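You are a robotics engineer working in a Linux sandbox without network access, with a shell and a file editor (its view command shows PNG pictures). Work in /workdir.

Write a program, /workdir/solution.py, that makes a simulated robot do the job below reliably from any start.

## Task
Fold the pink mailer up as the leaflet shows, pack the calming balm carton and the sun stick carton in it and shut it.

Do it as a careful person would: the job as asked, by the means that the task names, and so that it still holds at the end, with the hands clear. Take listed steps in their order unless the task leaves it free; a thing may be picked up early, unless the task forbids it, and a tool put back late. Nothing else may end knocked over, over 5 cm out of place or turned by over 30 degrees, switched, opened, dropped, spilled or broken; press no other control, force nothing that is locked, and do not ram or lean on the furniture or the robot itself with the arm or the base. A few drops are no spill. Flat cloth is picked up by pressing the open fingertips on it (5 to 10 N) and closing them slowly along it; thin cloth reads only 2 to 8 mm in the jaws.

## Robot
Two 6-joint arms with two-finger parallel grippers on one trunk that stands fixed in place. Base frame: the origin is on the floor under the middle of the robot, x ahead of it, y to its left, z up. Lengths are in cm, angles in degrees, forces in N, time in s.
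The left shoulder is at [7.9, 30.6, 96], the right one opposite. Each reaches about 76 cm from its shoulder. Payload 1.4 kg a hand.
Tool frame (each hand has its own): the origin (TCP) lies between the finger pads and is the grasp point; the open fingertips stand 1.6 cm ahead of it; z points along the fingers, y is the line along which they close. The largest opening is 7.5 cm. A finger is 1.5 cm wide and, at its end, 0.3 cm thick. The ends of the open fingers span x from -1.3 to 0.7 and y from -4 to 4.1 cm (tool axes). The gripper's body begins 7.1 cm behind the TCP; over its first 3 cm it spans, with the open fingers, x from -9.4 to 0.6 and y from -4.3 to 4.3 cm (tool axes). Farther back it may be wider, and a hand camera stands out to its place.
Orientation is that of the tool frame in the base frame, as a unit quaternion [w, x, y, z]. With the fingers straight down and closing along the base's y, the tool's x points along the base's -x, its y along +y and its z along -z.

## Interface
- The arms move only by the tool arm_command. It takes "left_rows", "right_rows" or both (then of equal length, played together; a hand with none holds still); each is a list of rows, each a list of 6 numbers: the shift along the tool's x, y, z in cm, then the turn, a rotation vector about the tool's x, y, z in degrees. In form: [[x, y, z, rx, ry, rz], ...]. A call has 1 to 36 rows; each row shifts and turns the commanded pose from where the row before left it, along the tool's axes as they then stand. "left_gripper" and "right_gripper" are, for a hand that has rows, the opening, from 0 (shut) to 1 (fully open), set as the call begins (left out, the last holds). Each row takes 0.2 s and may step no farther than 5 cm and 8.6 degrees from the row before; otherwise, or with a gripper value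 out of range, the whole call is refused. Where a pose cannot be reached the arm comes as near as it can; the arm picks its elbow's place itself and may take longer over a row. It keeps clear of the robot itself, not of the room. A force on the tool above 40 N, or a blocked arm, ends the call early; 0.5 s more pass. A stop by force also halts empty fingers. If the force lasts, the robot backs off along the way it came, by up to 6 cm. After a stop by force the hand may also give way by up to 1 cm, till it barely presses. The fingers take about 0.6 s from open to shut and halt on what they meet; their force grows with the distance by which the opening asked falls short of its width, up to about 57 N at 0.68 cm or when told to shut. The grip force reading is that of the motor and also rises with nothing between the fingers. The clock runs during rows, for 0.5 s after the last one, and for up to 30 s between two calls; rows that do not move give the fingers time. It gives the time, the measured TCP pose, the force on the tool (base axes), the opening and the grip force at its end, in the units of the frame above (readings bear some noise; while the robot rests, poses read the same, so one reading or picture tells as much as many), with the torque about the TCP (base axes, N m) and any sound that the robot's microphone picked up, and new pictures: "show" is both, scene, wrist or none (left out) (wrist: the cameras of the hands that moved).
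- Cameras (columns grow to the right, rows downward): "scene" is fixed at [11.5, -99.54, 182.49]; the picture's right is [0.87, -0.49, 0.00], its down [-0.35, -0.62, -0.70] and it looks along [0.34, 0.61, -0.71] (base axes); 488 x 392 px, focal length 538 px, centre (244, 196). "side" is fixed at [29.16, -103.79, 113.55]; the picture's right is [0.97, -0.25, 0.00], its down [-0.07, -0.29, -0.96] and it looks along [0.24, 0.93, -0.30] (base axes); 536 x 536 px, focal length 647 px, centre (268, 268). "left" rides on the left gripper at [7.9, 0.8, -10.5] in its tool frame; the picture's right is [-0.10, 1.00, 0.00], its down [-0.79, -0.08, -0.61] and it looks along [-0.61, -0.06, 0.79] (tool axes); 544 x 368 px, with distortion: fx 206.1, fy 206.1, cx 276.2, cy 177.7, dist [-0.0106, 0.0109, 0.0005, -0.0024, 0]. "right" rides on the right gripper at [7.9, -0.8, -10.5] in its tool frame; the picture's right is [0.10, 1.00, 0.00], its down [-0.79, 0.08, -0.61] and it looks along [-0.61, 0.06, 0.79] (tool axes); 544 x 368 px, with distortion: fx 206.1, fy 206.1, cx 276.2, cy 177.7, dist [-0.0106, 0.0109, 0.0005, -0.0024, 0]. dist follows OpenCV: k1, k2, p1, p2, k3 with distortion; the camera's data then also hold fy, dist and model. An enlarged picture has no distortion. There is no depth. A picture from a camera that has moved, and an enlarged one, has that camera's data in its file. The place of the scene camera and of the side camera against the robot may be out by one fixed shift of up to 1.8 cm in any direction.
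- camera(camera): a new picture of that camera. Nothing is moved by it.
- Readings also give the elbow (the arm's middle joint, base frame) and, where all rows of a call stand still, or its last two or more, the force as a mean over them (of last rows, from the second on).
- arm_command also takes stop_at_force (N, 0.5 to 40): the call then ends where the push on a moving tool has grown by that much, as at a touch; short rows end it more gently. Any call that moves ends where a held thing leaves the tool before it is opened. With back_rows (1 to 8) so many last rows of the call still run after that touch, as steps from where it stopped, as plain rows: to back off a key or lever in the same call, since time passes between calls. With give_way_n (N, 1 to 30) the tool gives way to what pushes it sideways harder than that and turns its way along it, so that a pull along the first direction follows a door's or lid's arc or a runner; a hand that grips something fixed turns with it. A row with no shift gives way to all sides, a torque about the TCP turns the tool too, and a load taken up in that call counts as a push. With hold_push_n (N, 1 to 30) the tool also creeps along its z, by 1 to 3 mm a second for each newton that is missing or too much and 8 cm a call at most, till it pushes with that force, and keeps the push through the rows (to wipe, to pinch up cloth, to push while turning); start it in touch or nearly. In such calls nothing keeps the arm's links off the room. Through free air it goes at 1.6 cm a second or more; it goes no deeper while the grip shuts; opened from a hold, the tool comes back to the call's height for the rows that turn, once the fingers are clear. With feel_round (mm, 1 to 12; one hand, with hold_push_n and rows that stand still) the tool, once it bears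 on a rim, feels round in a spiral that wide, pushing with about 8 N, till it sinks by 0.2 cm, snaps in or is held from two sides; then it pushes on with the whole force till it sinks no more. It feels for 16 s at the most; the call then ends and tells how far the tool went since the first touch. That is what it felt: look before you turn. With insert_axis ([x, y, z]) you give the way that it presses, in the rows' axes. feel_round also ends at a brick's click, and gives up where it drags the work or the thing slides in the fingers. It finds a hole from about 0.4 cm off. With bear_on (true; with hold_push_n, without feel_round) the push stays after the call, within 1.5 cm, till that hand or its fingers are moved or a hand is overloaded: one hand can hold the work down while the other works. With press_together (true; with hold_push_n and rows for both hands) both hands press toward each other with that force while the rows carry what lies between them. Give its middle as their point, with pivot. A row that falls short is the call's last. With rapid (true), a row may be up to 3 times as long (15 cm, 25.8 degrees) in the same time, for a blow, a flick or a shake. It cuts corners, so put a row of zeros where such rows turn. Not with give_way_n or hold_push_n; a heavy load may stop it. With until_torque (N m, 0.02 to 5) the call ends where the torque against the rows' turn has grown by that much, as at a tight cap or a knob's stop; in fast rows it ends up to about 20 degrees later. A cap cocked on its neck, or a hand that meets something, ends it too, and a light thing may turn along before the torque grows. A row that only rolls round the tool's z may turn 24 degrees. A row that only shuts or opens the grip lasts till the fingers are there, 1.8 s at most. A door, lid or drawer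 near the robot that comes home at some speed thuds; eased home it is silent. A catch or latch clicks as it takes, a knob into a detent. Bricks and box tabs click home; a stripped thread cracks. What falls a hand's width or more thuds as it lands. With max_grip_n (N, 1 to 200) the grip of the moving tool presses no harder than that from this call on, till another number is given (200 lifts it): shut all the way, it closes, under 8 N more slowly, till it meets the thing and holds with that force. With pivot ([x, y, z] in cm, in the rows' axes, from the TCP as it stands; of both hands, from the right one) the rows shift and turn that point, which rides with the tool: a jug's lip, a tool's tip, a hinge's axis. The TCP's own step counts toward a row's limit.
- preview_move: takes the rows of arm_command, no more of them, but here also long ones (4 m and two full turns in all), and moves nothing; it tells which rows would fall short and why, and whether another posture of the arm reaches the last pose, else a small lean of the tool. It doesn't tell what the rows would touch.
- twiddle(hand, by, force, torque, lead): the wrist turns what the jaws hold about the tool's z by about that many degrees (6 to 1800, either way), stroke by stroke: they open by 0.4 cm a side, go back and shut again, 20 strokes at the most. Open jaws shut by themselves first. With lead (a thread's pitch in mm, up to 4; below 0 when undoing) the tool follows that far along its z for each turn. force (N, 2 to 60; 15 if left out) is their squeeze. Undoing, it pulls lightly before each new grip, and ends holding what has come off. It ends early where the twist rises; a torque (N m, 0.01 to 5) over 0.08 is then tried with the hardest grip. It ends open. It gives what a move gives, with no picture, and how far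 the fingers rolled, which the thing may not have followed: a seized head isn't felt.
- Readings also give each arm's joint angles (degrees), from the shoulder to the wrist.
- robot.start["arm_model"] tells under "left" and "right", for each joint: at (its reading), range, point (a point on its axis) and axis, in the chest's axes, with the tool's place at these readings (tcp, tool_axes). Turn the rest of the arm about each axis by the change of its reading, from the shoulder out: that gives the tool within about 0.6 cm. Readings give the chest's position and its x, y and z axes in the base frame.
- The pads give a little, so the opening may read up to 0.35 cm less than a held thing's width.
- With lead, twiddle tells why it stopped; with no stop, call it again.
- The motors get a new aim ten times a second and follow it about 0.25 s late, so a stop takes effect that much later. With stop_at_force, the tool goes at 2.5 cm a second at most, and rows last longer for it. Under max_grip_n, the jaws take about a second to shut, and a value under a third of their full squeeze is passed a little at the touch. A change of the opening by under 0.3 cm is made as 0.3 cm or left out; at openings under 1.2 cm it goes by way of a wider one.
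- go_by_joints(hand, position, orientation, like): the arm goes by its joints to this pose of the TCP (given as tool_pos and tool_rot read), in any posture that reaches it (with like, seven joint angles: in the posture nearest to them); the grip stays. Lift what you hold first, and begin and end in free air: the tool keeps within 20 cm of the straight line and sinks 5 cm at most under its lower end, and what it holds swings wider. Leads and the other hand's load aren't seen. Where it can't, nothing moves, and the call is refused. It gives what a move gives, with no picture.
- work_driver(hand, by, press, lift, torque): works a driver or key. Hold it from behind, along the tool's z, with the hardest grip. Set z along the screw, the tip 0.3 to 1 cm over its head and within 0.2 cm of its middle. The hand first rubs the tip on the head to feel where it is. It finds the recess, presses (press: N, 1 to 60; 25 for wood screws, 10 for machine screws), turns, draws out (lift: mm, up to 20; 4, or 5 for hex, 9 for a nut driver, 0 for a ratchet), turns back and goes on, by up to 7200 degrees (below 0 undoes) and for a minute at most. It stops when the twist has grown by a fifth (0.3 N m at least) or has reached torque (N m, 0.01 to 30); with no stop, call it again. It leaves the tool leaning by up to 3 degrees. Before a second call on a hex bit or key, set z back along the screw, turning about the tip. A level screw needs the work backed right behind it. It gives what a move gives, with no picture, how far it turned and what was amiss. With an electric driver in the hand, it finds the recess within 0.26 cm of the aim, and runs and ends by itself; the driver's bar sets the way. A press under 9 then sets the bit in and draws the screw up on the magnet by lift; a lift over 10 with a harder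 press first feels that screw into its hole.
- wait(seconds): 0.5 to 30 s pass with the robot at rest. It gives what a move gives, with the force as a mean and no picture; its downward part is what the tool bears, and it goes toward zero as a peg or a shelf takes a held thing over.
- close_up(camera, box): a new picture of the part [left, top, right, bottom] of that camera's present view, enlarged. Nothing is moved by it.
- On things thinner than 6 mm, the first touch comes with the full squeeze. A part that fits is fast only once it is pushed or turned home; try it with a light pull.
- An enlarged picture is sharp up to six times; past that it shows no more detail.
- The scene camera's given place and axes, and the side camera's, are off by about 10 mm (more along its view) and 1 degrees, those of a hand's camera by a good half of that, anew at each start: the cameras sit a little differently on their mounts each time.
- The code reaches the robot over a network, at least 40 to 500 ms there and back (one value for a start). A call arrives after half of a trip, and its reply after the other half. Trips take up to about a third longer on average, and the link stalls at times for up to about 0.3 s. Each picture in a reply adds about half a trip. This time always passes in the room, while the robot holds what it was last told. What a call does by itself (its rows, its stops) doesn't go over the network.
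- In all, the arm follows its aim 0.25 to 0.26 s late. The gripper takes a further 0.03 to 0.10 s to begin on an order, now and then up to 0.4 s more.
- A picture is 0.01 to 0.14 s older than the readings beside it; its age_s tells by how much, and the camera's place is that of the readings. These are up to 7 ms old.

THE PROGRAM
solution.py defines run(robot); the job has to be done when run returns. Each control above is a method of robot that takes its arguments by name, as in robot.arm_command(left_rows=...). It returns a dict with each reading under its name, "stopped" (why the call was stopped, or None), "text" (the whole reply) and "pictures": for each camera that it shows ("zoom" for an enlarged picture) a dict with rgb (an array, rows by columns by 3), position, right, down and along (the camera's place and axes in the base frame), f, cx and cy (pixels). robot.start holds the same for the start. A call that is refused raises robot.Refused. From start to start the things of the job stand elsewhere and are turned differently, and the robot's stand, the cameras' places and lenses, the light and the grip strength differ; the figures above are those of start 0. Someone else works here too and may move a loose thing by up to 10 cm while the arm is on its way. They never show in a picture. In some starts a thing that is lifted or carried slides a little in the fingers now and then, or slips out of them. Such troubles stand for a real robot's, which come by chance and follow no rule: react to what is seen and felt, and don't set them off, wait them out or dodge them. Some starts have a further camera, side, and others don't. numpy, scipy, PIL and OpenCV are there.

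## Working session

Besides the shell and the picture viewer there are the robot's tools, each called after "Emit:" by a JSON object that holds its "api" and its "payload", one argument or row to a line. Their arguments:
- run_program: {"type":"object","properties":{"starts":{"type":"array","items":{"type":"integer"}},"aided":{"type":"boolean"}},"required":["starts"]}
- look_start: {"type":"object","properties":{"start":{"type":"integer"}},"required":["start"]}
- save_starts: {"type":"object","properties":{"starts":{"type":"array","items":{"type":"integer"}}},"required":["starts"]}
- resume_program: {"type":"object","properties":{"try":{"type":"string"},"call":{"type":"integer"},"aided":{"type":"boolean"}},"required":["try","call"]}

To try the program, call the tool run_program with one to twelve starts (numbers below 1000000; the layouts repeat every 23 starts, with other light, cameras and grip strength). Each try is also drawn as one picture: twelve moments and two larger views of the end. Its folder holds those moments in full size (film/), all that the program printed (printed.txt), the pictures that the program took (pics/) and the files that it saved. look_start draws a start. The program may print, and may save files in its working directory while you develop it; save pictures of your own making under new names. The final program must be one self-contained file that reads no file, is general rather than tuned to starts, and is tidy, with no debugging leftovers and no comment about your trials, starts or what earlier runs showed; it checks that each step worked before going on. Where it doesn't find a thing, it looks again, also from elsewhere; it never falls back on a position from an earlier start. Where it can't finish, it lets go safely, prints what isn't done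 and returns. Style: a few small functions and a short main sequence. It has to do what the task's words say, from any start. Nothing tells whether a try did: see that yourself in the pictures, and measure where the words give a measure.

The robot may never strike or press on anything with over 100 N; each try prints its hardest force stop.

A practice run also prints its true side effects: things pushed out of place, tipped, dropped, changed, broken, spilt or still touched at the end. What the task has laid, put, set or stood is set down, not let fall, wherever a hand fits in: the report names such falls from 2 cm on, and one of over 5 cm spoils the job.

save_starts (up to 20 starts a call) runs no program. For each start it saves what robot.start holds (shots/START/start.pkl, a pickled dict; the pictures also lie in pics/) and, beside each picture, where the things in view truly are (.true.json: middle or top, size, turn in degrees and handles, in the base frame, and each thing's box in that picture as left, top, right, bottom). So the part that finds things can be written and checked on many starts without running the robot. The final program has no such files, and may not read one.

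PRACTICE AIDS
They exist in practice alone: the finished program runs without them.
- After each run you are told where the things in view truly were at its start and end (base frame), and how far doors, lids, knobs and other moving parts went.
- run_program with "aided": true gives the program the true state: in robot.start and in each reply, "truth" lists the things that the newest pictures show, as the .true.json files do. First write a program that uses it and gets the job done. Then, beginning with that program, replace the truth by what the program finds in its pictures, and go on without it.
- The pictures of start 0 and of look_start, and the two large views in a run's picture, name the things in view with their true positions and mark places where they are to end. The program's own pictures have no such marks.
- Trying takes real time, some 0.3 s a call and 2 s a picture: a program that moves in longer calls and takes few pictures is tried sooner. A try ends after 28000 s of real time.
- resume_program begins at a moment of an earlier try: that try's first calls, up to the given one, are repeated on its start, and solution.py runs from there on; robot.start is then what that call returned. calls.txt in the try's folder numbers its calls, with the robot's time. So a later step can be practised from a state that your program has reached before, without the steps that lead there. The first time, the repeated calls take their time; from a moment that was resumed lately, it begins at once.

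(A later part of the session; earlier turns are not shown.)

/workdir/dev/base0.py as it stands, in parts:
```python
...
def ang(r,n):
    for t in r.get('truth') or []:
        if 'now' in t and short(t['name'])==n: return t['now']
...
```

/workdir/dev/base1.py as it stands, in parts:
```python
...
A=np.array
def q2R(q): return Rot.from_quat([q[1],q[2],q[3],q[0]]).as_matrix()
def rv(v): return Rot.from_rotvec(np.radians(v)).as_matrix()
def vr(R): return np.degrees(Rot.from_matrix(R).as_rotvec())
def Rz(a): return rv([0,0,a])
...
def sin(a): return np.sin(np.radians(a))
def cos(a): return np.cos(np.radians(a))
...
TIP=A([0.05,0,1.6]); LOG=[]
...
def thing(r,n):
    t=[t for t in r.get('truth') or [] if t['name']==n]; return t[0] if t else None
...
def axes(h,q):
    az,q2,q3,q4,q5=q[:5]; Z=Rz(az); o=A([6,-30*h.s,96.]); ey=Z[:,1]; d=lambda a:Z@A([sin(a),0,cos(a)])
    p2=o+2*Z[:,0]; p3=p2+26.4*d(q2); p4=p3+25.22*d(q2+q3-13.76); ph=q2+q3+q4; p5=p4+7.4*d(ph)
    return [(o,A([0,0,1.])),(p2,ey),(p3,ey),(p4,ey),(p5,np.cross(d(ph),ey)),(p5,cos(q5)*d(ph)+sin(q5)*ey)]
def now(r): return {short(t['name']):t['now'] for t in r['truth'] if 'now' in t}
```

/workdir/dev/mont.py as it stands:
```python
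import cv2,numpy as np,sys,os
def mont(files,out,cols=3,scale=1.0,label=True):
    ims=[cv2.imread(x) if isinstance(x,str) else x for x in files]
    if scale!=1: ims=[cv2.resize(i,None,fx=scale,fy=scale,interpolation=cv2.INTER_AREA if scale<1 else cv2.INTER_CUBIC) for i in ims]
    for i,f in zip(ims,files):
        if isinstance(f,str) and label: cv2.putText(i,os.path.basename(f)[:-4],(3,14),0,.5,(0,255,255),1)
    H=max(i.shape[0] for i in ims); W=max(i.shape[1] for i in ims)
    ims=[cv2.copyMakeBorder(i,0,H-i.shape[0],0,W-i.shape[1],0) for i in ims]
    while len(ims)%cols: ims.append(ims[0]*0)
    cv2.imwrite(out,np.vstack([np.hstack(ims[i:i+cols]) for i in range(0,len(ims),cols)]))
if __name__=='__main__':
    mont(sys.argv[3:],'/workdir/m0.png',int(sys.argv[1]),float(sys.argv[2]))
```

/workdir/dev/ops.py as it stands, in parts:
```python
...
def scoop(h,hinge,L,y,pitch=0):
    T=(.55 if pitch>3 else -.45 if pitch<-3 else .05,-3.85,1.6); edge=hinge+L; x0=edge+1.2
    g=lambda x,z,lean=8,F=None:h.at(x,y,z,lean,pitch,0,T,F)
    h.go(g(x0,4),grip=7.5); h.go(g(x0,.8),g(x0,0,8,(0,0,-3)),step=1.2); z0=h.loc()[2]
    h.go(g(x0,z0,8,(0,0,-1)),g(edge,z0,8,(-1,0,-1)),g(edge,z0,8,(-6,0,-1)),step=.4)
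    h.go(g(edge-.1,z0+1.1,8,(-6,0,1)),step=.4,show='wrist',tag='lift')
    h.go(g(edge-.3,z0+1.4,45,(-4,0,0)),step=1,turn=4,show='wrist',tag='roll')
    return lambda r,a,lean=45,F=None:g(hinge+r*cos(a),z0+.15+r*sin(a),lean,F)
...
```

View /workdir/m0.png

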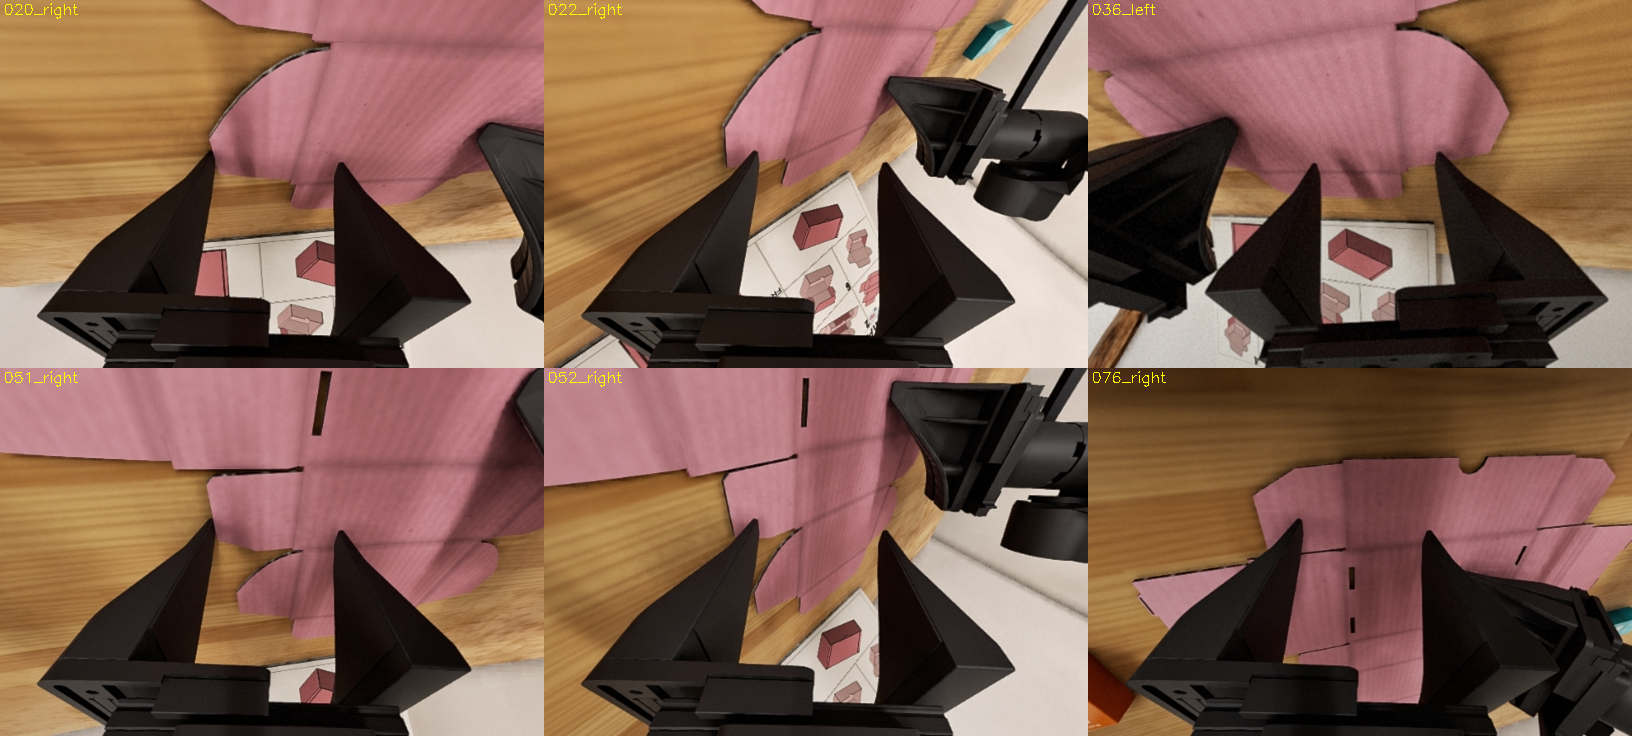

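```bash
cd /workdir
ls runs/015_start21/pics | grep png | tr '\n' ' '; cd runs/015_start21/pics; python3 ../../../dev/mont.py 2 1.2 $(ls *right.png *left.png | tail -n +3 | awk 'NR%4==0' | head -4); python3 -c "
import pickle
S=pickle.load(open('/workdir/shots/3/start.pkl','rb')); print({k:v for k,v in S['pictures']['left'].items() if k!='rgb'}); print(S.keys())"
```

```text
044_right.png 046_right.png 049_right.png 050_right.png 052_right.png 053_right.png 056_right.png 059_right.png 060_right.png 062_right.png 063_right.png 065_right.png 066_right.png {'position': array([ 13.44,  51.  , 112.32]), 'right': array([0.0929, 0.9954, 0.0234]), 'down': array([ 0.7875, -0.0878,  0.61  ]), 'along': array([ 0.6093, -0.0383, -0.7921]), 'f': 206.1, 'cx': 276.2, 'cy': 177.7, 'fy': 206.1, 'dist': array([-0.0106,  0.0109,  0.0005, -0.0024,  0.    ]), 'model': 'radial', 'age_s': 0.047}
dict_keys(['stopped', 'text', 'time', 'left_tool_pos', 'left_tool_rot', 'left_ft_force', 'left_moment', 'left_grip_width', 'left_finger_force', 'left_joint angles', 'left_elbow', 'right_tool_pos', 'right_tool_rot', 'right_ft_force', 'right_moment', 'right_grip_width', 'right_finger_force', 'right_joint angles', 'right_elbow', 'chest position', 'chest axes', 'pictures', 'arm_model'])ls: cannot access '*left.png': No such file or directory
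```

View /workdir/m0.png

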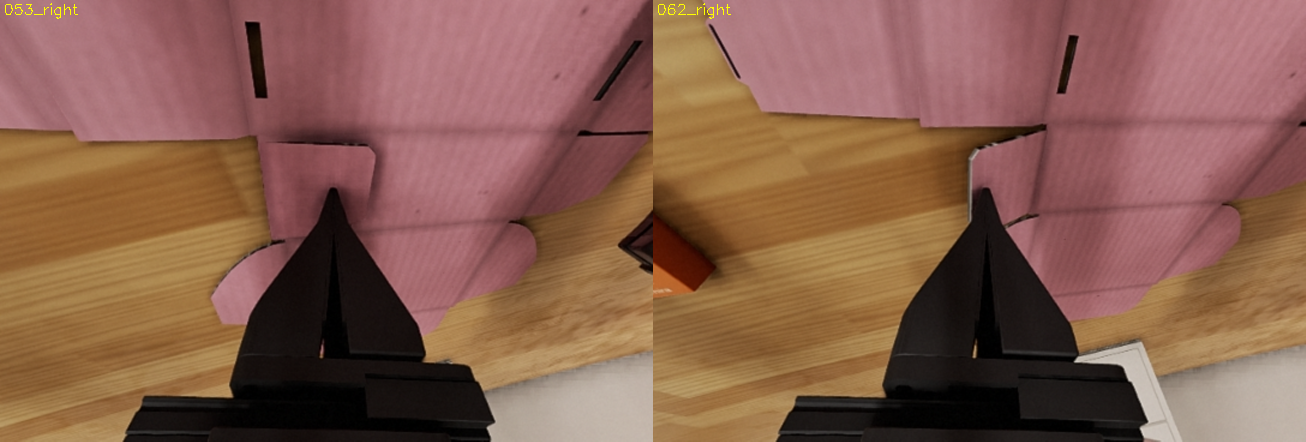

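```bash
cd /workdir; cat > dev/vis.py <<'E'
# ---------------------------------------------------------------- the blank
# Mailer frame: origin on the table under the base's middle, x to its right, y toward the lid.
HALF = 0.15                                             # half the board's thickness


def both_halves(half):
    return half + [(-x, y) for x, y in half[::-1]]


def blank_panels():
    """name: (parent, a point on the crease, direction away from it, outline as it lies flat)"""
    panels = {
        'base': (None, (0, 0), (0, 1), both_halves([(8.83, -5.65), (8.83, 5.65)])),
        'front': ('base', (0, -5.65), (0, -1), both_halves(
            [(8.48, -5.65), (8.48, -11.85), (1.05, -11.85), (.85, -11.25), (.35, -10.85)])),
        'back': ('base', (0, 5.65), (0, 1), both_halves([(8.48, 5.65), (8.48, 11.95)])),
        'lid': ('back', (0, 11.95), (0, 1), both_halves([(7.72, 11.95), (7.72, 22.91)])),
        'tuck': ('lid', (0, 22.91), (0, 1), both_halves(
            [(7.2, 22.91), (7.2, 26.25), (6.9, 27.4), (6.05, 28.25), (4.9, 28.55)]))}
    ear = [(8.48, 6), (13.35, 6), (13.7, 6.35), (13.7, 10.2), (11.15, 11.6), (8.48, 11.75)]
    tab = [(21.85, 1.8), (22.15, 1.95), (22.15, 4.05), (21.85, 4.2), (21.85, 5.13), (15.82, 5.42)]
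    for side, s in (('right ', 1), ('left ', -1)):
        for name, parent, x, outline in (
                ('wing', 'lid', 7.72, [(7.72, 12.25), (9.2, 12.65), (10.2, 13.3), (11.3, 14.4),
                                       (13.05, 16.9), (13.05, 20.4), (7.72, 22.25)]),
                ('back ear', 'back', 8.48, ear),
                ('front ear', 'front', 8.48, [(x, -y) for x, y in ear]),
                ('outer', 'base', 8.83, [(8.83, -5.83), (15.13, -5.83), (15.13, 5.83), (8.83, 5.83)]),
                ('top', side + 'outer', 15.13, [(15.13, -5.42), (15.82, -5.42), (15.82, 5.42), (15.13, 5.42)]),
                ('inner', side + 'top', 15.82, tab + [(x, -y) for x, y in tab[::-1]])):
            panels[side + name] = (parent, (s * x, 0), (s, 0), [(s * u, v) for u, v in outline])
    return panels


PANELS = blank_panels()
NAMES = list(PANELS)
SLOTS = [[(s * 7.92, e * 1.8), (s * 8.4, e * 1.8), (s * 8.4, e * 4.17), (s * 7.92, e * 4.17)]
         for s in (1, -1) for e in (1, -1)]


def panel_at(xy, chart=[]):
    """Index of the panel at these points of the flat blank, -1 beside it."""
    if not chart:
        chart.append(np.full((1200, 1200), -1, np.int16))
        for i, outline in [*enumerate(p[3] for p in PANELS.values()), *((-1, s) for s in SLOTS)]:
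            cv2.fillPoly(chart[0], [np.int32(np.round((A(outline) + 30) * 20))], i)
    cell = np.clip(np.round((xy + 30) * 20), 0, 1199).astype(int)
    return chart[0][cell[..., 1], cell[..., 0]]


def rim_points():
    """Points along all outlines: place, outward direction, panel, panel beyond it (or -1)."""
    found = []
    for i, outline in [*enumerate(p[3] for p in PANELS.values()), *((0, s) for s in SLOTS)]:
        for a, b in zip(A(outline), np.roll(outline, -1, 0)):
            length = norm(b - a)
            out = A([b[1] - a[1], a[0] - b[0]]) / length
            for t in (np.arange(round(length / .5)) + .5) / max(round(length / .5), 1):
                p = a + t * (b - a)
                out = out if panel_at(p - .1 * out) == i else -out
                found.append([*p, *out, i, panel_at(p + .1 * out)])
    found = A(found)
    return found[:, :2], found[:, 2:4], found[:, 4].astype(int), found[:, 5].astype(int)


RIM, RIM_OUT, RIM_OF, RIM_NEXT = rim_points()


def carries(a, b):
    return b is not None and (a == b or carries(a, PANELS[b][0]))


CARRIES = {a: A([carries(a, b) for b in NAMES]) for a in NAMES}


class Mailer:
    """Pose of the base and angle of each crease."""

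    def __init__(self, origin, axes, angles=()):
        self.origin, self.axes = A(origin, float), A(axes)
        self.angles = {**dict.fromkeys(NAMES, 0.), **dict(angles)}

    def bent(self, angles=()):
        return Mailer(self.origin, self.axes, {**self.angles, **dict(angles)})

    def frames(self):
        """Per panel: the rotation and shift that take its flat mid-plane into the room."""
        turn, shift = [self.axes], [self.origin + HALF * self.axes[:, 2]]
        for name in NAMES[1:]:
            parent, at, (u, v), _ = PANELS[name]
            k, at, c, s = NAMES.index(parent), A([*at, 0]), cos(self.angles[name]), sin(self.angles[name])
            bend = A([[v * v + c * u * u, 0, -s * u], [0, u * u + c * v * v, -s * v], [s * u, s * v, c]])
            turn.append(turn[k] @ bend)
            shift.append(shift[k] + turn[k] @ (at - bend @ at))
        return A(turn), A(shift)


# ---------------------------------------------------------------- pictures
class View:
    """A picture without distortion, with its camera and its colour classes."""

    def __init__(self, picture):
        rgb, self.f, self.c = picture['rgb'], picture['f'], A([picture['cx'], picture['cy']])
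        self.eye = A(picture['position'], float)
        self.axes = A([picture['right'], picture['down'], picture['along']])
        if picture.get('dist') is not None:
            lens = A([[self.f, 0, self.c[0]], [0, picture['fy'], self.c[1]], [0, 0, 1]])
            ideal = A([[self.f, 0, self.c[0]], [0, self.f, self.c[1]], [0, 0, 1]])
            rgb = cv2.undistort(rgb, lens, A(picture['dist']), None, ideal)
        self.rgb = cv2.GaussianBlur(rgb.astype(np.float32), (0, 0), .7)
        r, g, b = np.log(self.rgb + 8).transpose(2, 0, 1)
        self.red, self.blue, self.bright = r - g, b - g, self.rgb.max(2)
        self.known = cv2.dilate(np.uint8(self.bright > 55), np.ones((5, 5)))
        self.known = cv2.erode(self.known, np.ones((9, 9)), borderValue=0).astype(np.float32)
        ramp = lambda v, a, b: np.clip((v - a) / (b - a), 0, 1)
        self.pink = ramp(self.red, .12, .22) * ramp(self.blue, -.3, -.08) * ramp(self.bright, 45, 70)
        self.colour = np.dstack([.6 * r, 1.5 * self.red, 1.5 * self.blue])

    def project(self, points):
        q = (points - self.eye) @ self.axes.T
        return self.c + self.f * q[..., :2] / np.maximum(q[..., 2:], .5)

    def sample(self, layer, px):
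        px = px.astype(np.float32)
        return cv2.remap(layer, px[..., 0], px[..., 1], cv2.INTER_LINEAR)


def visible_rim(view, mailer):
    """The mailer's edges that the camera can see: points, pixels, outward pixel directions, panels."""
    turn, shift = mailer.frames()
    eye = np.einsum('kij,ki->kj', turn, view.eye - shift)
    face = np.sign(eye[:, 2])
    pts = np.einsum('nij,nj->ni', turn[RIM_OF][:, :, :2], RIM) + shift[RIM_OF]
    out = np.einsum('nij,nj->ni', turn[RIM_OF][:, :, :2], RIM_OUT)
    up = turn[RIM_OF][:, :, 2] * face[RIM_OF, None]
    along, ray, cut = np.cross(up, out), pts - view.eye, RIM_NEXT < 0
    across = np.cross(ray, along)
    across *= np.sign((across * out).sum(1, keepdims=True)) / norm(across, axis=1, keepdims=True)
    pts = pts + HALF * np.where(cut[:, None], up, across)
    keep = cut | ((face[RIM_OF] != face[RIM_NEXT]) & (face[RIM_OF] < 0))
    keep &= (np.abs((up * ray).sum(1)) > .12 * norm(ray, axis=1)) & (ray @ view.axes[2] > 2)
    pts, along, across, of, nxt = pts[keep], along[keep], across[keep], RIM_OF[keep], RIM_NEXT[keep]
    local = np.einsum('kij,nki->nkj', turn, pts[:, None] - shift)
    t = (eye[:, 2] - HALF * face) / (eye[:, 2] - local[..., 2] + 1e-9)
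    hit = panel_at(eye[:, :2] + np.clip(t, 0, 1)[..., None] * (local[..., :2] - eye[:, :2]))
    own = (of[:, None] == np.arange(len(NAMES))) | (nxt[:, None] == np.arange(len(NAMES)))
    hidden = ((t > 0) & (t < .99) & (hit == np.arange(len(NAMES))) & ~own).any(1)
    px = view.project(pts)
    normal = (view.project(pts + .1 * along) - px) @ A([[0, 1], [-1, 0]])
    normal *= np.sign((normal * (view.project(pts + .1 * across) - px)).sum(1, keepdims=True))
    normal /= norm(normal, axis=1, keepdims=True) + 1e-9
    keep = ~hidden & (view.sample(view.known, px[None])[0] > .9)
    return pts[keep], px[keep], normal[keep], of[keep]


def edge_strength(view, px, normal, reach):
    """How much each offset along the normals looks like the end of a pink face."""
    line = px[:, None] + np.arange(-reach - 2, reach + 3)[:, None] * normal[:, None]
    colour, pink, known = (view.sample(v, line) for v in (view.colour, view.pink, view.known))
    step = norm(colour[:, 3:-1] - colour[:, 1:-3], axis=2) + .5 * (pink[:, 1:-3] - pink[:, 3:-1])
    return np.clip(step, 0, None) * pink[:, :-4] * known[:, 2:-2]


def fit(view, guess, free=(), reaches=(14, 9, 6, 4, 2, 2), doubt=(1.5, 4.)):
    """Draws the model onto the picture's edges; gives it and the share of its rim that was found."""
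    m, moved = guess.bent(), np.zeros(6 + len(free))
    prior = 1 / A([doubt[0]] * 3 + [np.radians(doubt[1])] * 3 + [np.radians(12)] * len(free)) ** 2
    for reach in np.repeat(reaches, 2):
        pts, px, normal, of = visible_rim(view, m)
        if len(pts) < 20:
            return guess, 0.
        offsets = np.arange(-reach - 1, reach + 2)
        strength = edge_strength(view, px, normal, reach + 1)
        best = 1 + (strength * np.exp(-.5 * (offsets / reach) ** 2))[:, 1:-1].argmax(1)
        lo, top, hi = (strength[np.arange(len(pts)), best + k] for k in (-1, 0, 1))
        miss = offsets[best] + np.clip(.5 * (hi - lo) / np.maximum(2 * top - lo - hi, 1e-3), -.5, .5)
        q = (pts - view.eye) @ view.axes.T
        grad = np.c_[normal, -(normal * q[:, :2]).sum(1) / q[:, 2]] * (view.f / q[:, 2:]) @ view.axes
        columns = [grad, np.cross(pts - m.origin, grad)]
        turn, shift = m.frames()
        for name in free:
            k, (_, at, (u, v), _) = NAMES.index(name), PANELS[name]
            lever = np.cross(pts - shift[k] - turn[k] @ [*at, 0], grad)
            columns.append((lever @ (turn[k] @ [v, -u, 0]) * CARRIES[name][of])[:, None])
        J, step = np.hstack(columns), np.zeros(len(moved))
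        for _ in range(4):
            w = np.clip(top / .5, 0, 1) ** 2 / (1 + ((miss - J @ step) / (.3 + reach / 4)) ** 2) ** 2 / 4
            step = np.linalg.solve(J.T * w @ J + np.diag(prior), J.T * w @ miss - prior * moved)
        moved += step
        m = Mailer(m.origin + step[:3], rv(np.degrees(step[3:6])) @ m.axes, m.angles)
        for name, d in zip(free, np.degrees(step[6:])):
            m.angles[name] += d
    return m, np.mean((top > .15) & (np.abs(miss) < 1.3))
E
cat > dev/vt.py <<'E'
exec(open('/workdir/dev/base1.py').read()); from numpy.linalg import norm
exec(open('/workdir/dev/vis.py').read())
import sys,json; sys.path.insert(0,'/workdir/dev'); from mont import mont
LONG={'F':'front','B':'back','L':'lid','T':'tuck'}
for s,n in(('l','left '),('r','right ')): LONG.update({s+k:n+v for k,v in dict(G='wing',FE='front ear',BE='back ear',O='outer',W='top',I='inner').items()})
def draw(v,m,col=(0,255,0),im=None,k=1):
    if im is None: im=cv2.resize(v.rgb[...,::-1].astype(np.uint8),None,fx=k,fy=k,interpolation=cv2.INTER_CUBIC)
    for p in visible_rim(v,m)[1]: cv2.circle(im,tuple(np.int32(np.round((p+.5)*k-.5))),0 if k==1 else 1,col,-1)
    return im
E
cat > dev/a5.py <<'E'
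exec(open('/workdir/dev/vt.py').read())
np.set_printoptions(precision=2)
ims=[];ang={}
for n,tag,r in pickle.load(open('runs/021_start21/log.pkl','rb')):
    t=thing(r,'pink mailer')
    if t: m0=Mailer([*t['centre'][:2],74],Rz(t['yaw']))
    for h in('left','right'):
        if h not in r.get('pictures',{}) or h+'_tool_pos' not in r: continue
        ang.update({LONG[k]:v for k,v in now(r).items()})
        t0=time.time(); v=View(r['pictures'][h]); m,q=fit(v,m0.bent(ang)); p=A(r[h+'_tool_pos']); R=q2R(r[h+'_tool_rot'])
        c=p+R@TIP
        print(n,tag,h[0],'q%.2f'%q,'tip err',(c-m.origin)@m.axes-(c-m0.origin)@m0.axes,'rot',vr(m.axes.T@m0.axes),'%.2fs'%(time.time()-t0))
        if n in(5,15,26,37,48,57): ims.append(draw(v,m,im=draw(v,m0.bent(ang),(255,0,0))))
mont(ims[:6],'m0.png',3)
E
python3 dev/a5.py
```

```text
5  l q0.92 tip err [ 0.81  0.6  -1.07] rot [ 1.01  2.35 -2.89] 0.08s
5  r q0.95 tip err [-0.48  0.74 -1.67] rot [-0.77 -1.82 -3.08] 0.07s
9  l q0.91 tip err [ 1.02  0.42 -1.07] rot [ 1.14  2.34 -2.54] 0.06s
9  r q0.92 tip err [-0.39  0.73 -1.61] rot [-0.71 -2.01 -2.81] 0.05s
11 pin l q0.95 tip err [ 1.43  0.54 -0.12] rot [ 1.69  2.54 -1.01] 0.04s
15 lift r q0.87 tip err [ 0.43  1.2  -1.4 ] rot [-1.05 -1.07 -3.23] 0.04s
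16 roll r q0.89 tip err [-0.74  1.23 -0.92] rot [-2.51 -0.91 -3.12] 0.05s
17 up r q0.93 tip err [-0.68  1.31 -1.14] rot [-2.24 -0.12 -2.21] 0.04s
18 over r q0.95 tip err [-0.71  1.27 -0.9 ] rot [-2.03 -0.78 -2.99] 0.04s
19 rest r q0.98 tip err [-1.12  1.14 -1.1 ] rot [-2.46 -0.32 -2.29] 0.04s
22 pin r q0.95 tip err [-0.8   1.31 -0.66] rot [-2.14 -0.33 -2.9 ] 0.05s
26 lift l q0.92 tip err [ 0.72  0.77 -0.9 ] rot [ 0.46  3.47 -1.25] 0.04s
27 roll l q0.97 tip err [ 1.71  0.41 -0.38] rot [ 1.59  3.06 -1.02] 0.04s
28 up l q0.94 tip err [ 1.31  0.62 -0.61] rot [ 1.55  2.86 -1.14] 0.04s
29 over l q0.87 tip err [ 0.94  0.6  -0.4 ] rot [ 1.81  2.4  -0.88] 0.04s
30 rest l q1.00 tip err [ 1.73  0.58 -0.72] rot [ 1.45  2.72 -1.58] 0.04s
33 pin l q0.85 tip err [ 1.23  0.58 -0.41] rot [ 1.94  1.94 -1.61] 0.04s
37 lift r q0.90 tip err [ 0.45  1.03 -1.62] rot [-0.39 -2.03 -3.86] 0.04s
38 roll r q0.88 tip err [-0.73  0.97 -1.12] rot [-2.34 -1.27 -3.13] 0.05s
39 up r q0.95 tip err [-0.65  0.98 -1.2 ] rot [-2.32 -1.26 -3.21] 0.04s
40 rest r q0.93 tip err [-0.93  0.73 -1.07] rot [-2.46 -1.19 -2.85] 0.05s
42 under r q0.89 tip err [-0.91  0.95 -1.01] rot [-2.92 -1.21 -2.69] 0.04s
43 wedge r q0.87 tip err [-0.82  0.96 -1.16] rot [-2.91 -1.35 -2.84] 0.04s
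44 up r q0.89 tip err [-0.84  1.03 -1.17] rot [-2.51 -1.48 -2.86] 0.05s
45 rest r q0.92 tip err [-1.03  0.87 -1.06] rot [-2.71 -1.37 -2.67] 0.04s
48 pin l q0.78 tip err [ 1.37  0.45 -0.52] rot [ 1.13  1.88 -2.66] 0.05s
49 over r q0.87 tip err [-0.84  1.07 -1.05] rot [-2.56 -1.52 -2.78] 0.05s
50 rest r q0.87 tip err [-1.11  0.74 -0.95] rot [-2.91 -1.19 -2.46] 0.05s
53 pin l q0.79 tip err [ 1.28  0.47 -0.41] rot [ 2.01  2.01 -1.77] 0.05s
57 lift r q0.82 tip err [ 0.57  0.81 -2.04] rot [-0.2  -3.18 -3.27] 0.05s
58 roll r q0.84 tip err [-0.88  0.87 -1.36] rot [-2.06 -1.92 -2.85] 0.05s
59 up r q0.86 tip err [-0.68  1.02 -1.49] rot [-1.82 -1.95 -3.07] 0.05s
60 rest r q0.85 tip err [-0.9   0.81 -1.44] rot [-2.   -1.72 -2.63] 0.05s
62 under r q0.82 tip err [-1.04  0.91 -1.16] rot [-2.2  -1.51 -2.75] 0.05s
63 wedge r q0.83 tip err [-1.03  0.91 -1.16] rot [-2.21 -1.5  -2.74] 0.04s
64 up r q0.82 tip err [-1.03  0.91 -1.16] rot [-2.19 -1.5  -2.76] 0.04s
65 over r q0.81 tip err [-1.03  0.91 -1.15] rot [-2.2  -1.51 -2.76] 0.04s
66 rest r q0.83 tip err [-0.88  1.28 -1.28] rot [-2.24 -1.46 -2.95] 0.05s
68 end l q0.77 tip err [ 0.82  0.68 -1.12] rot [-0.06  1.76 -3.16] 0.06s
68 end r q0.81 tip err [-0.41  0.58 -1.38] rot [ 0.29 -0.6  -3.37] 0.06s
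```

View /workdir/m0.png

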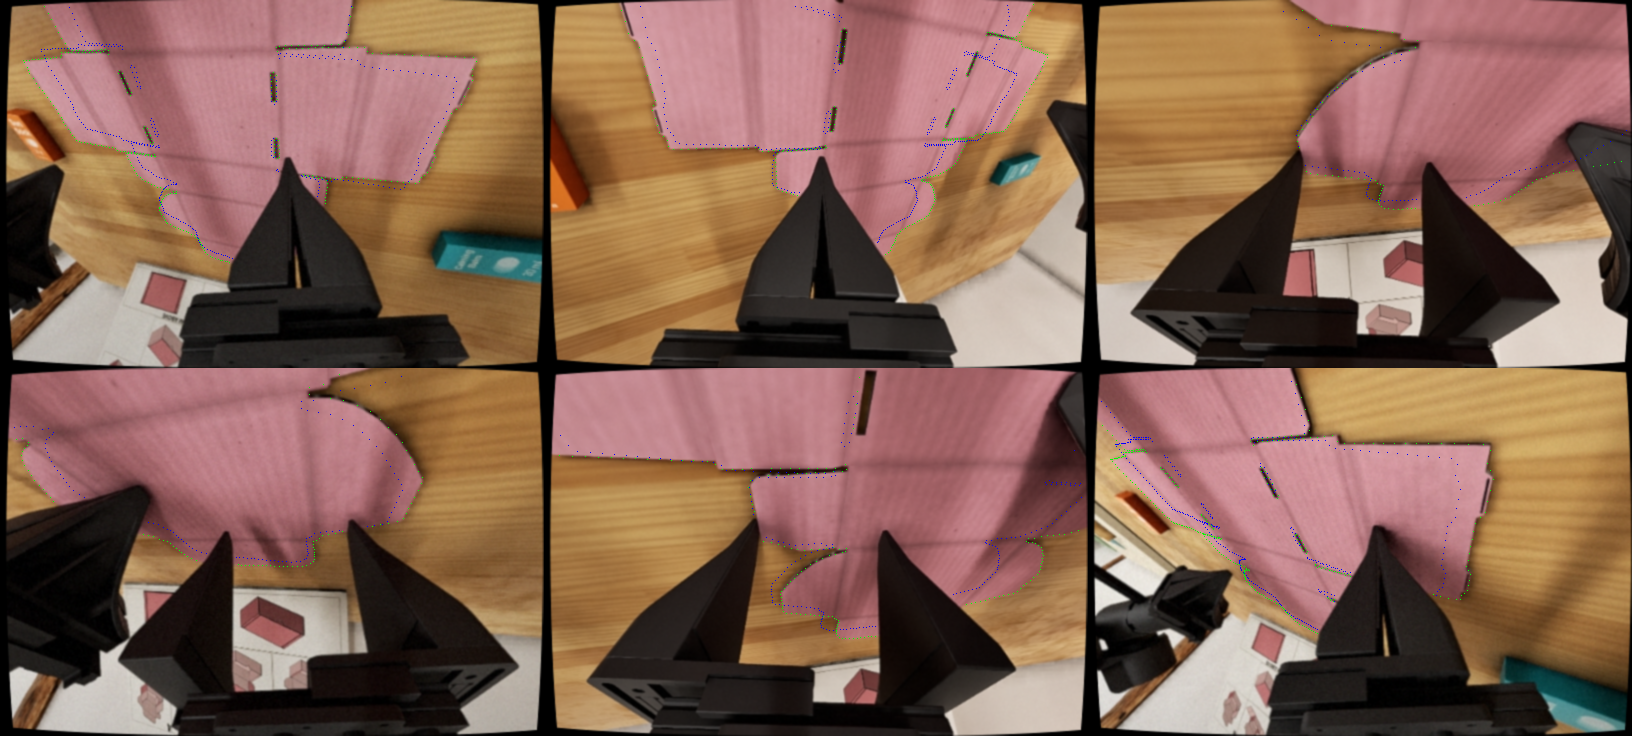

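```bash
cd /workdir
cat >> dev/vis.py <<'E'


def fingertips(view, expected):
    """Pixels of the tips of the open fingers, which stand dark against the table."""
    found = []
    for u, v in expected:
        cols, rows = np.meshgrid(np.arange(u - 40, u + 40, .25), np.arange(v - 40, v + 50, .25))
        patch = view.sample(view.bright, np.dstack([cols, rows]))
        dark, light = np.percentile(patch, [5, 70])
        _, blobs = cv2.connectedComponents(np.uint8(patch < .6 * dark + .4 * light))
        finger = blobs == np.bincount(blobs[-1], minlength=2)[1:].argmax() + 1
        if not finger.any() or finger[0].any():
            return None
        top = np.flatnonzero(finger.any(1))[0]
        found.append([cols[top:top + 16][finger[top:top + 16]].mean(), rows[top, 0]])
    return A(found)


def eye_from_tips(view, tips, pixels):
    """Where the camera must be to see these points at these pixels."""
    rays = np.c_[(pixels - view.c) / view.f, np.ones(len(tips))] @ view.axes
    across = [np.eye(3) - np.outer(r, r) / (r @ r) for r in rays]
    return np.linalg.solve(sum(across), sum(a @ t for a, t in zip(across, tips)))
E
cat > dev/a6.py <<'E'
exec(open('/workdir/dev/vt.py').read())
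np.set_printoptions(precision=2)
O={'left':[],'right':[]}
for k in range(26):
    r=pickle.load(open(f'shots/{k}/start.pkl','rb')); o=[]
    for h in('left','right'):
        v=View(r['pictures'][h]); p=A(r[h+'_tool_pos']); R=q2R(r[h+'_tool_rot'])
        tips=p+A([[.65,-3.9,1.6],[.65,3.9,1.6]])@R.T; px=fingertips(v,v.project(tips))
        if px is None: o.append(None); continue
        d=(eye_from_tips(v,tips,px)-v.eye)@v.axes.T; o.append(d); O[h].append(d)
    print(k,*o,'f',v.f,(v.eye-p)@R)
for h in O: print(np.median(O[h],0),np.std(O[h],0))
E
python3 dev/a6.py
```

```text
0 [0.28 0.06 0.75] [0.23 0.51 1.41] f 206.1 [  7.94  -0.78 -10.48]
1 [-1.09 -0.26  3.19] [ 0.13 -0.09  0.53] f 206.1 [  7.97  -0.76 -10.55]
2 [0.97 0.54 0.8 ] [-0.42  0.4   0.8 ] f 206.1 [  7.96  -0.75 -10.42]
3 [-0.04  0.12  1.09] [-0.41 -0.61 -0.03] f 206.1 [  7.92  -0.69 -10.51]
4 [-0.48  0.13  0.41] [0.27 0.52 1.27] f 206.1 [  7.93  -0.74 -10.49]
5 [ 0.08 -0.24  0.29] [-0.15  0.02 -0.02] f 206.1 [  7.92  -0.87 -10.51]
6 [ 0.05 -0.21  0.53] [ 0.5   0.19 -0.93] f 206.1 [  7.86  -0.71 -10.51]
7 [0.33 0.18 0.34] [-0.18  0.3   0.51] f 206.1 [  7.98  -0.75 -10.5 ]
8 [-0.17  0.01 -0.11] [ 0.49 -0.54 -0.56] f 206.1 [  7.86  -0.75 -10.49]
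9 [-0.05 -0.03  0.01] [-0.01 -0.69 -0.74] f 206.1 [  7.87  -0.77 -10.5 ]
10 [ 0.08 -0.64 -1.11] [-0.3   0.65 -0.15] f 206.1 [  7.87  -0.76 -10.5 ]
11 [ 0.14 -0.06  0.21] [-0.16 -0.74 -0.29] f 206.1 [  7.9   -0.74 -10.53]
12 [-0.21  0.07  0.62] [-0.03  0.21 -0.22] f 206.1 [  7.94  -0.75 -10.5 ]
13 [-0.44 -0.71  0.51] [-0.83 -0.08 -0.32] f 206.1 [  7.9   -0.74 -10.5 ]
14 [ 0.04 -0.02  0.81] [-0.53 -0.53  0.21] f 206.1 [  7.99  -0.77 -10.51]
15 [-0.91  0.11  3.58] [0.05 0.34 0.02] f 206.1 [  7.88  -0.82 -10.52]
16 [ 0.3   0.17 -0.44] [ 0.38 -0.33  1.66] f 206.1 [  7.91  -0.69 -10.49]
17 [-0.09  0.19  0.23] [-0.37 -0.19  0.76] f 206.1 [  7.94  -0.82 -10.51]
18 [-0.44 -0.29  1.12] [-0.14  0.46 -0.35] f 206.1 [  7.89  -0.74 -10.49]
19 [-0.46  0.4   0.14] [0.4  0.5  0.05] f 206.1 [  7.87  -0.81 -10.49]
20 [ 0.25 -0.52 -0.03] [ 0.43  0.02 -0.61] f 206.1 [  7.89  -0.79 -10.48]
21 [-0.79 -0.38  1.32] [-0.03 -0.39  1.84] f 206.1 [  7.91  -0.72 -10.49]
22 [-0.58 -0.37 -0.68] [0.33 0.12 1.26] f 206.1 [  7.98  -0.76 -10.5 ]
23 [-0.2  -0.53  0.45] [-0.18  0.36 -0.08] f 206.1 [  7.86  -0.8  -10.51]
24 [-0.14  0.18  1.8 ] [ 0.06 -0.22 -0.13] f 206.1 [  7.93  -0.84 -10.49]
25 [ 0.73 -0.37  1.96] [-0.18  0.23  0.98] f 206.1 [  7.88  -0.75 -10.48]
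[-0.07 -0.02  0.48] [0.46 0.31 1.03]
[-0.03  0.07  0.  ] [0.34 0.41 0.75]
```

```bash
cd /workdir; cat >> dev/vt.py <<'E'
def mount(r,h):
    v=View(r['pictures'][h]); p=A(r[h+'_tool_pos']); R=q2R(r[h+'_tool_rot']); w=r[h+'_grip_width']/2+.15
    tips=p+A([[.65,-w,1.6],[.65,w,1.6]])@R.T; px=fingertips(v,v.project(tips))
    return (eye_from_tips(v,tips,px)-v.eye)@v.axes.T
E
cat > dev/a5.py <<'E'
exec(open('/workdir/dev/vt.py').read())
np.set_printoptions(precision=2)
ang={}; L=pickle.load(open('runs/021_start21/log.pkl','rb')); D={n:r for n,t,r in L}
for h,ns in(('right',(16,17,19,38,40,58)),('left',(26,27,28,30))): print(h,[mount(D[n],h) for n in ns])
MT={'right':mount(D[17],'right'),'left':mount(D[28],'left')}
for n,tag,r in L:
    t=thing(r,'pink mailer')
    if t: m0=Mailer([*t['centre'][:2],74],Rz(t['yaw']))
    for h in('left','right'):
        if h not in r.get('pictures',{}) or h+'_tool_pos' not in r or n>58: continue
        ang.update({LONG[k]:v for k,v in now(r).items()})
        v=View(r['pictures'][h]); v.eye+=MT[h]@v.axes; m,q=fit(v,m0.bent(ang)); p=A(r[h+'_tool_pos']); R=q2R(r[h+'_tool_rot'])
        s=1 if h=='right' else -1; w=r[h+'_grip_width']/2
        C=p+A([[x,-s*(w+y),1.6] for x in(.65,-.55) for y in (0,.28)])@R.T; c=C[((C-m.origin)@m.axes)[:,2].argmin()]
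        print(n,tag,h[0],'q%.2f'%q,'low',(c-m.origin)@m.axes,'err',(c-m.origin)@m.axes-(c-m0.origin)@m0.axes,'rot',vr(m.axes.T@m0.axes))
E
python3 dev/a5.py
```

```text
right [array([-0.01, -0.36,  1.84]), array([-0.06, -0.37,  1.81]), array([-0.01, -0.36,  1.81]), array([-0.03, -0.35,  1.8 ]), array([-0.05, -0.36,  1.8 ]), array([-0.64, -0.11,  3.73])]
left [array([-0.78, -0.36,  1.34]), array([-0.75, -0.38,  1.32]), array([-0.77, -0.31,  1.27]), array([-0.81, -0.35,  1.32])]
5  l q0.92 low [-11.43   0.46   7.54] err [-0.25  0.12 -0.11] rot [ 1.01  2.35 -2.89]
5  r q0.94 low [12.72  4.13  7.78] err [ 0.23  0.12 -0.09] rot [-0.76 -1.76 -3.06]
9  l q0.91 low [-11.52   1.11   7.66] err [-0.1  -0.05 -0.17] rot [ 1.14  2.34 -2.54]
9  r q0.92 low [11.85  2.07  7.96] err [0.29 0.09 0.  ] rot [-0.71 -2.01 -2.81]
11 pin l q0.95 low [-3.38 15.89  0.32] err [-0.02  0.04  0.02] rot [ 1.69  2.55 -1.01]
15 lift r q0.87 low [13.18 17.96  0.62] err [ 0.58 -0.38 -0.09] rot [-0.91 -1.08 -3.27]
16 roll r q0.88 low [11.95 17.92  1.6 ] err [ 0.48 -0.23 -0.12] rot [-2.47 -0.88 -3.13]
17 up r q0.93 low [ 8.35 18.46  3.54] err [ 0.49 -0.12 -0.36] rot [-2.22 -0.11 -2.22]
18 over r q0.95 low [ 5.16 17.94  0.48] err [ 0.43 -0.2  -0.01] rot [-2.01 -0.77 -3.  ]
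19 rest r q0.97 low [12.47 18.1   7.1 ] err [ 0.03 -0.29 -0.32] rot [-2.39 -0.23 -2.24]
22 pin r q0.95 low [ 3.5  15.62  0.33] err [0.29 0.11 0.25] rot [-2.12 -0.36 -2.95]
26 lift l q0.92 low [-9.95 18.98  1.12] err [-0.41  0.09  0.1 ] rot [ 0.48  3.47 -1.24]
27 roll l q0.97 low [-10.49  17.96   1.63] err [ 0.12  0.1  -0.18] rot [ 1.61  3.05 -1.  ]
28 up l q0.93 low [-8.32 18.36  2.61] err [-0.25  0.24 -0.31] rot [ 1.55  2.89 -1.09]
29 over l q0.95 low [-4.73 18.55  0.36] err [-0.2   0.25 -0.12] rot [ 1.89  2.93 -0.61]
30 rest l q1.00 low [-12.17  18.54   6.83] err [ 0.2   0.21 -0.41] rot [ 1.45  2.78 -1.5 ]
33 pin l q0.85 low [-1.41  1.51  0.25] err [-0.22  0.13 -0.15] rot [ 1.95  1.94 -1.61]
37 lift r q0.89 low [13.77  8.59  0.8 ] err [ 0.58 -0.2   0.06] rot [-0.32 -2.01 -3.86]
38 roll r q0.87 low [12.99  8.33  1.65] err [ 0.48 -0.22  0.04] rot [-2.32 -1.26 -3.14]
39 up r q0.95 low [11.65  8.35  2.4 ] err [ 0.5  -0.21  0.  ] rot [-2.28 -1.24 -3.21]
40 rest r q0.92 low [17.9   8.13  6.16] err [ 0.22 -0.45  0.15] rot [-2.44 -1.19 -2.85]
42 under r q0.89 low [10.03 10.76  0.46] err [ 0.4   0.12 -0.09] rot [-2.89 -1.12 -2.7 ]
43 wedge r q0.88 low [ 7.03 10.17  0.89] err [ 0.51  0.13 -0.18] rot [-2.89 -1.34 -2.85]
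44 up r q0.91 low [6.82 6.33 4.01] err [ 0.5   0.19 -0.21] rot [-2.49 -1.43 -2.85]
45 rest r q0.92 low [ 6.51 10.04  2.68] err [ 0.3  0.  -0.1] rot [-2.67 -1.36 -2.68]
48 pin l q0.79 low [-16.74  -0.63   0.33] err [0.03 0.01 0.1 ] rot [ 1.13  1.88 -2.66]
49 over r q0.87 low [6.59 2.63 1.58] err [ 0.5   0.21 -0.09] rot [-2.55 -1.5  -2.75]
50 rest r q0.85 low [17.54  9.06  4.65] err [ 0.21 -0.1  -0.  ] rot [-2.86 -1.15 -2.45]
53 pin l q0.79 low [-1.61 -2.51  0.23] err [-0.18  0.03 -0.15] rot [ 2.01  2.01 -1.77]
57 lift r q0.83 low [11.51 -7.7   1.13] err [ 0.96 -0.08 -0.13] rot [-0.2  -3.18 -3.27]
58 roll r q0.84 low [12.57 -7.98  2.16] err [ 0.43 -0.06 -0.05] rot [-2.06 -1.91 -2.85]
```

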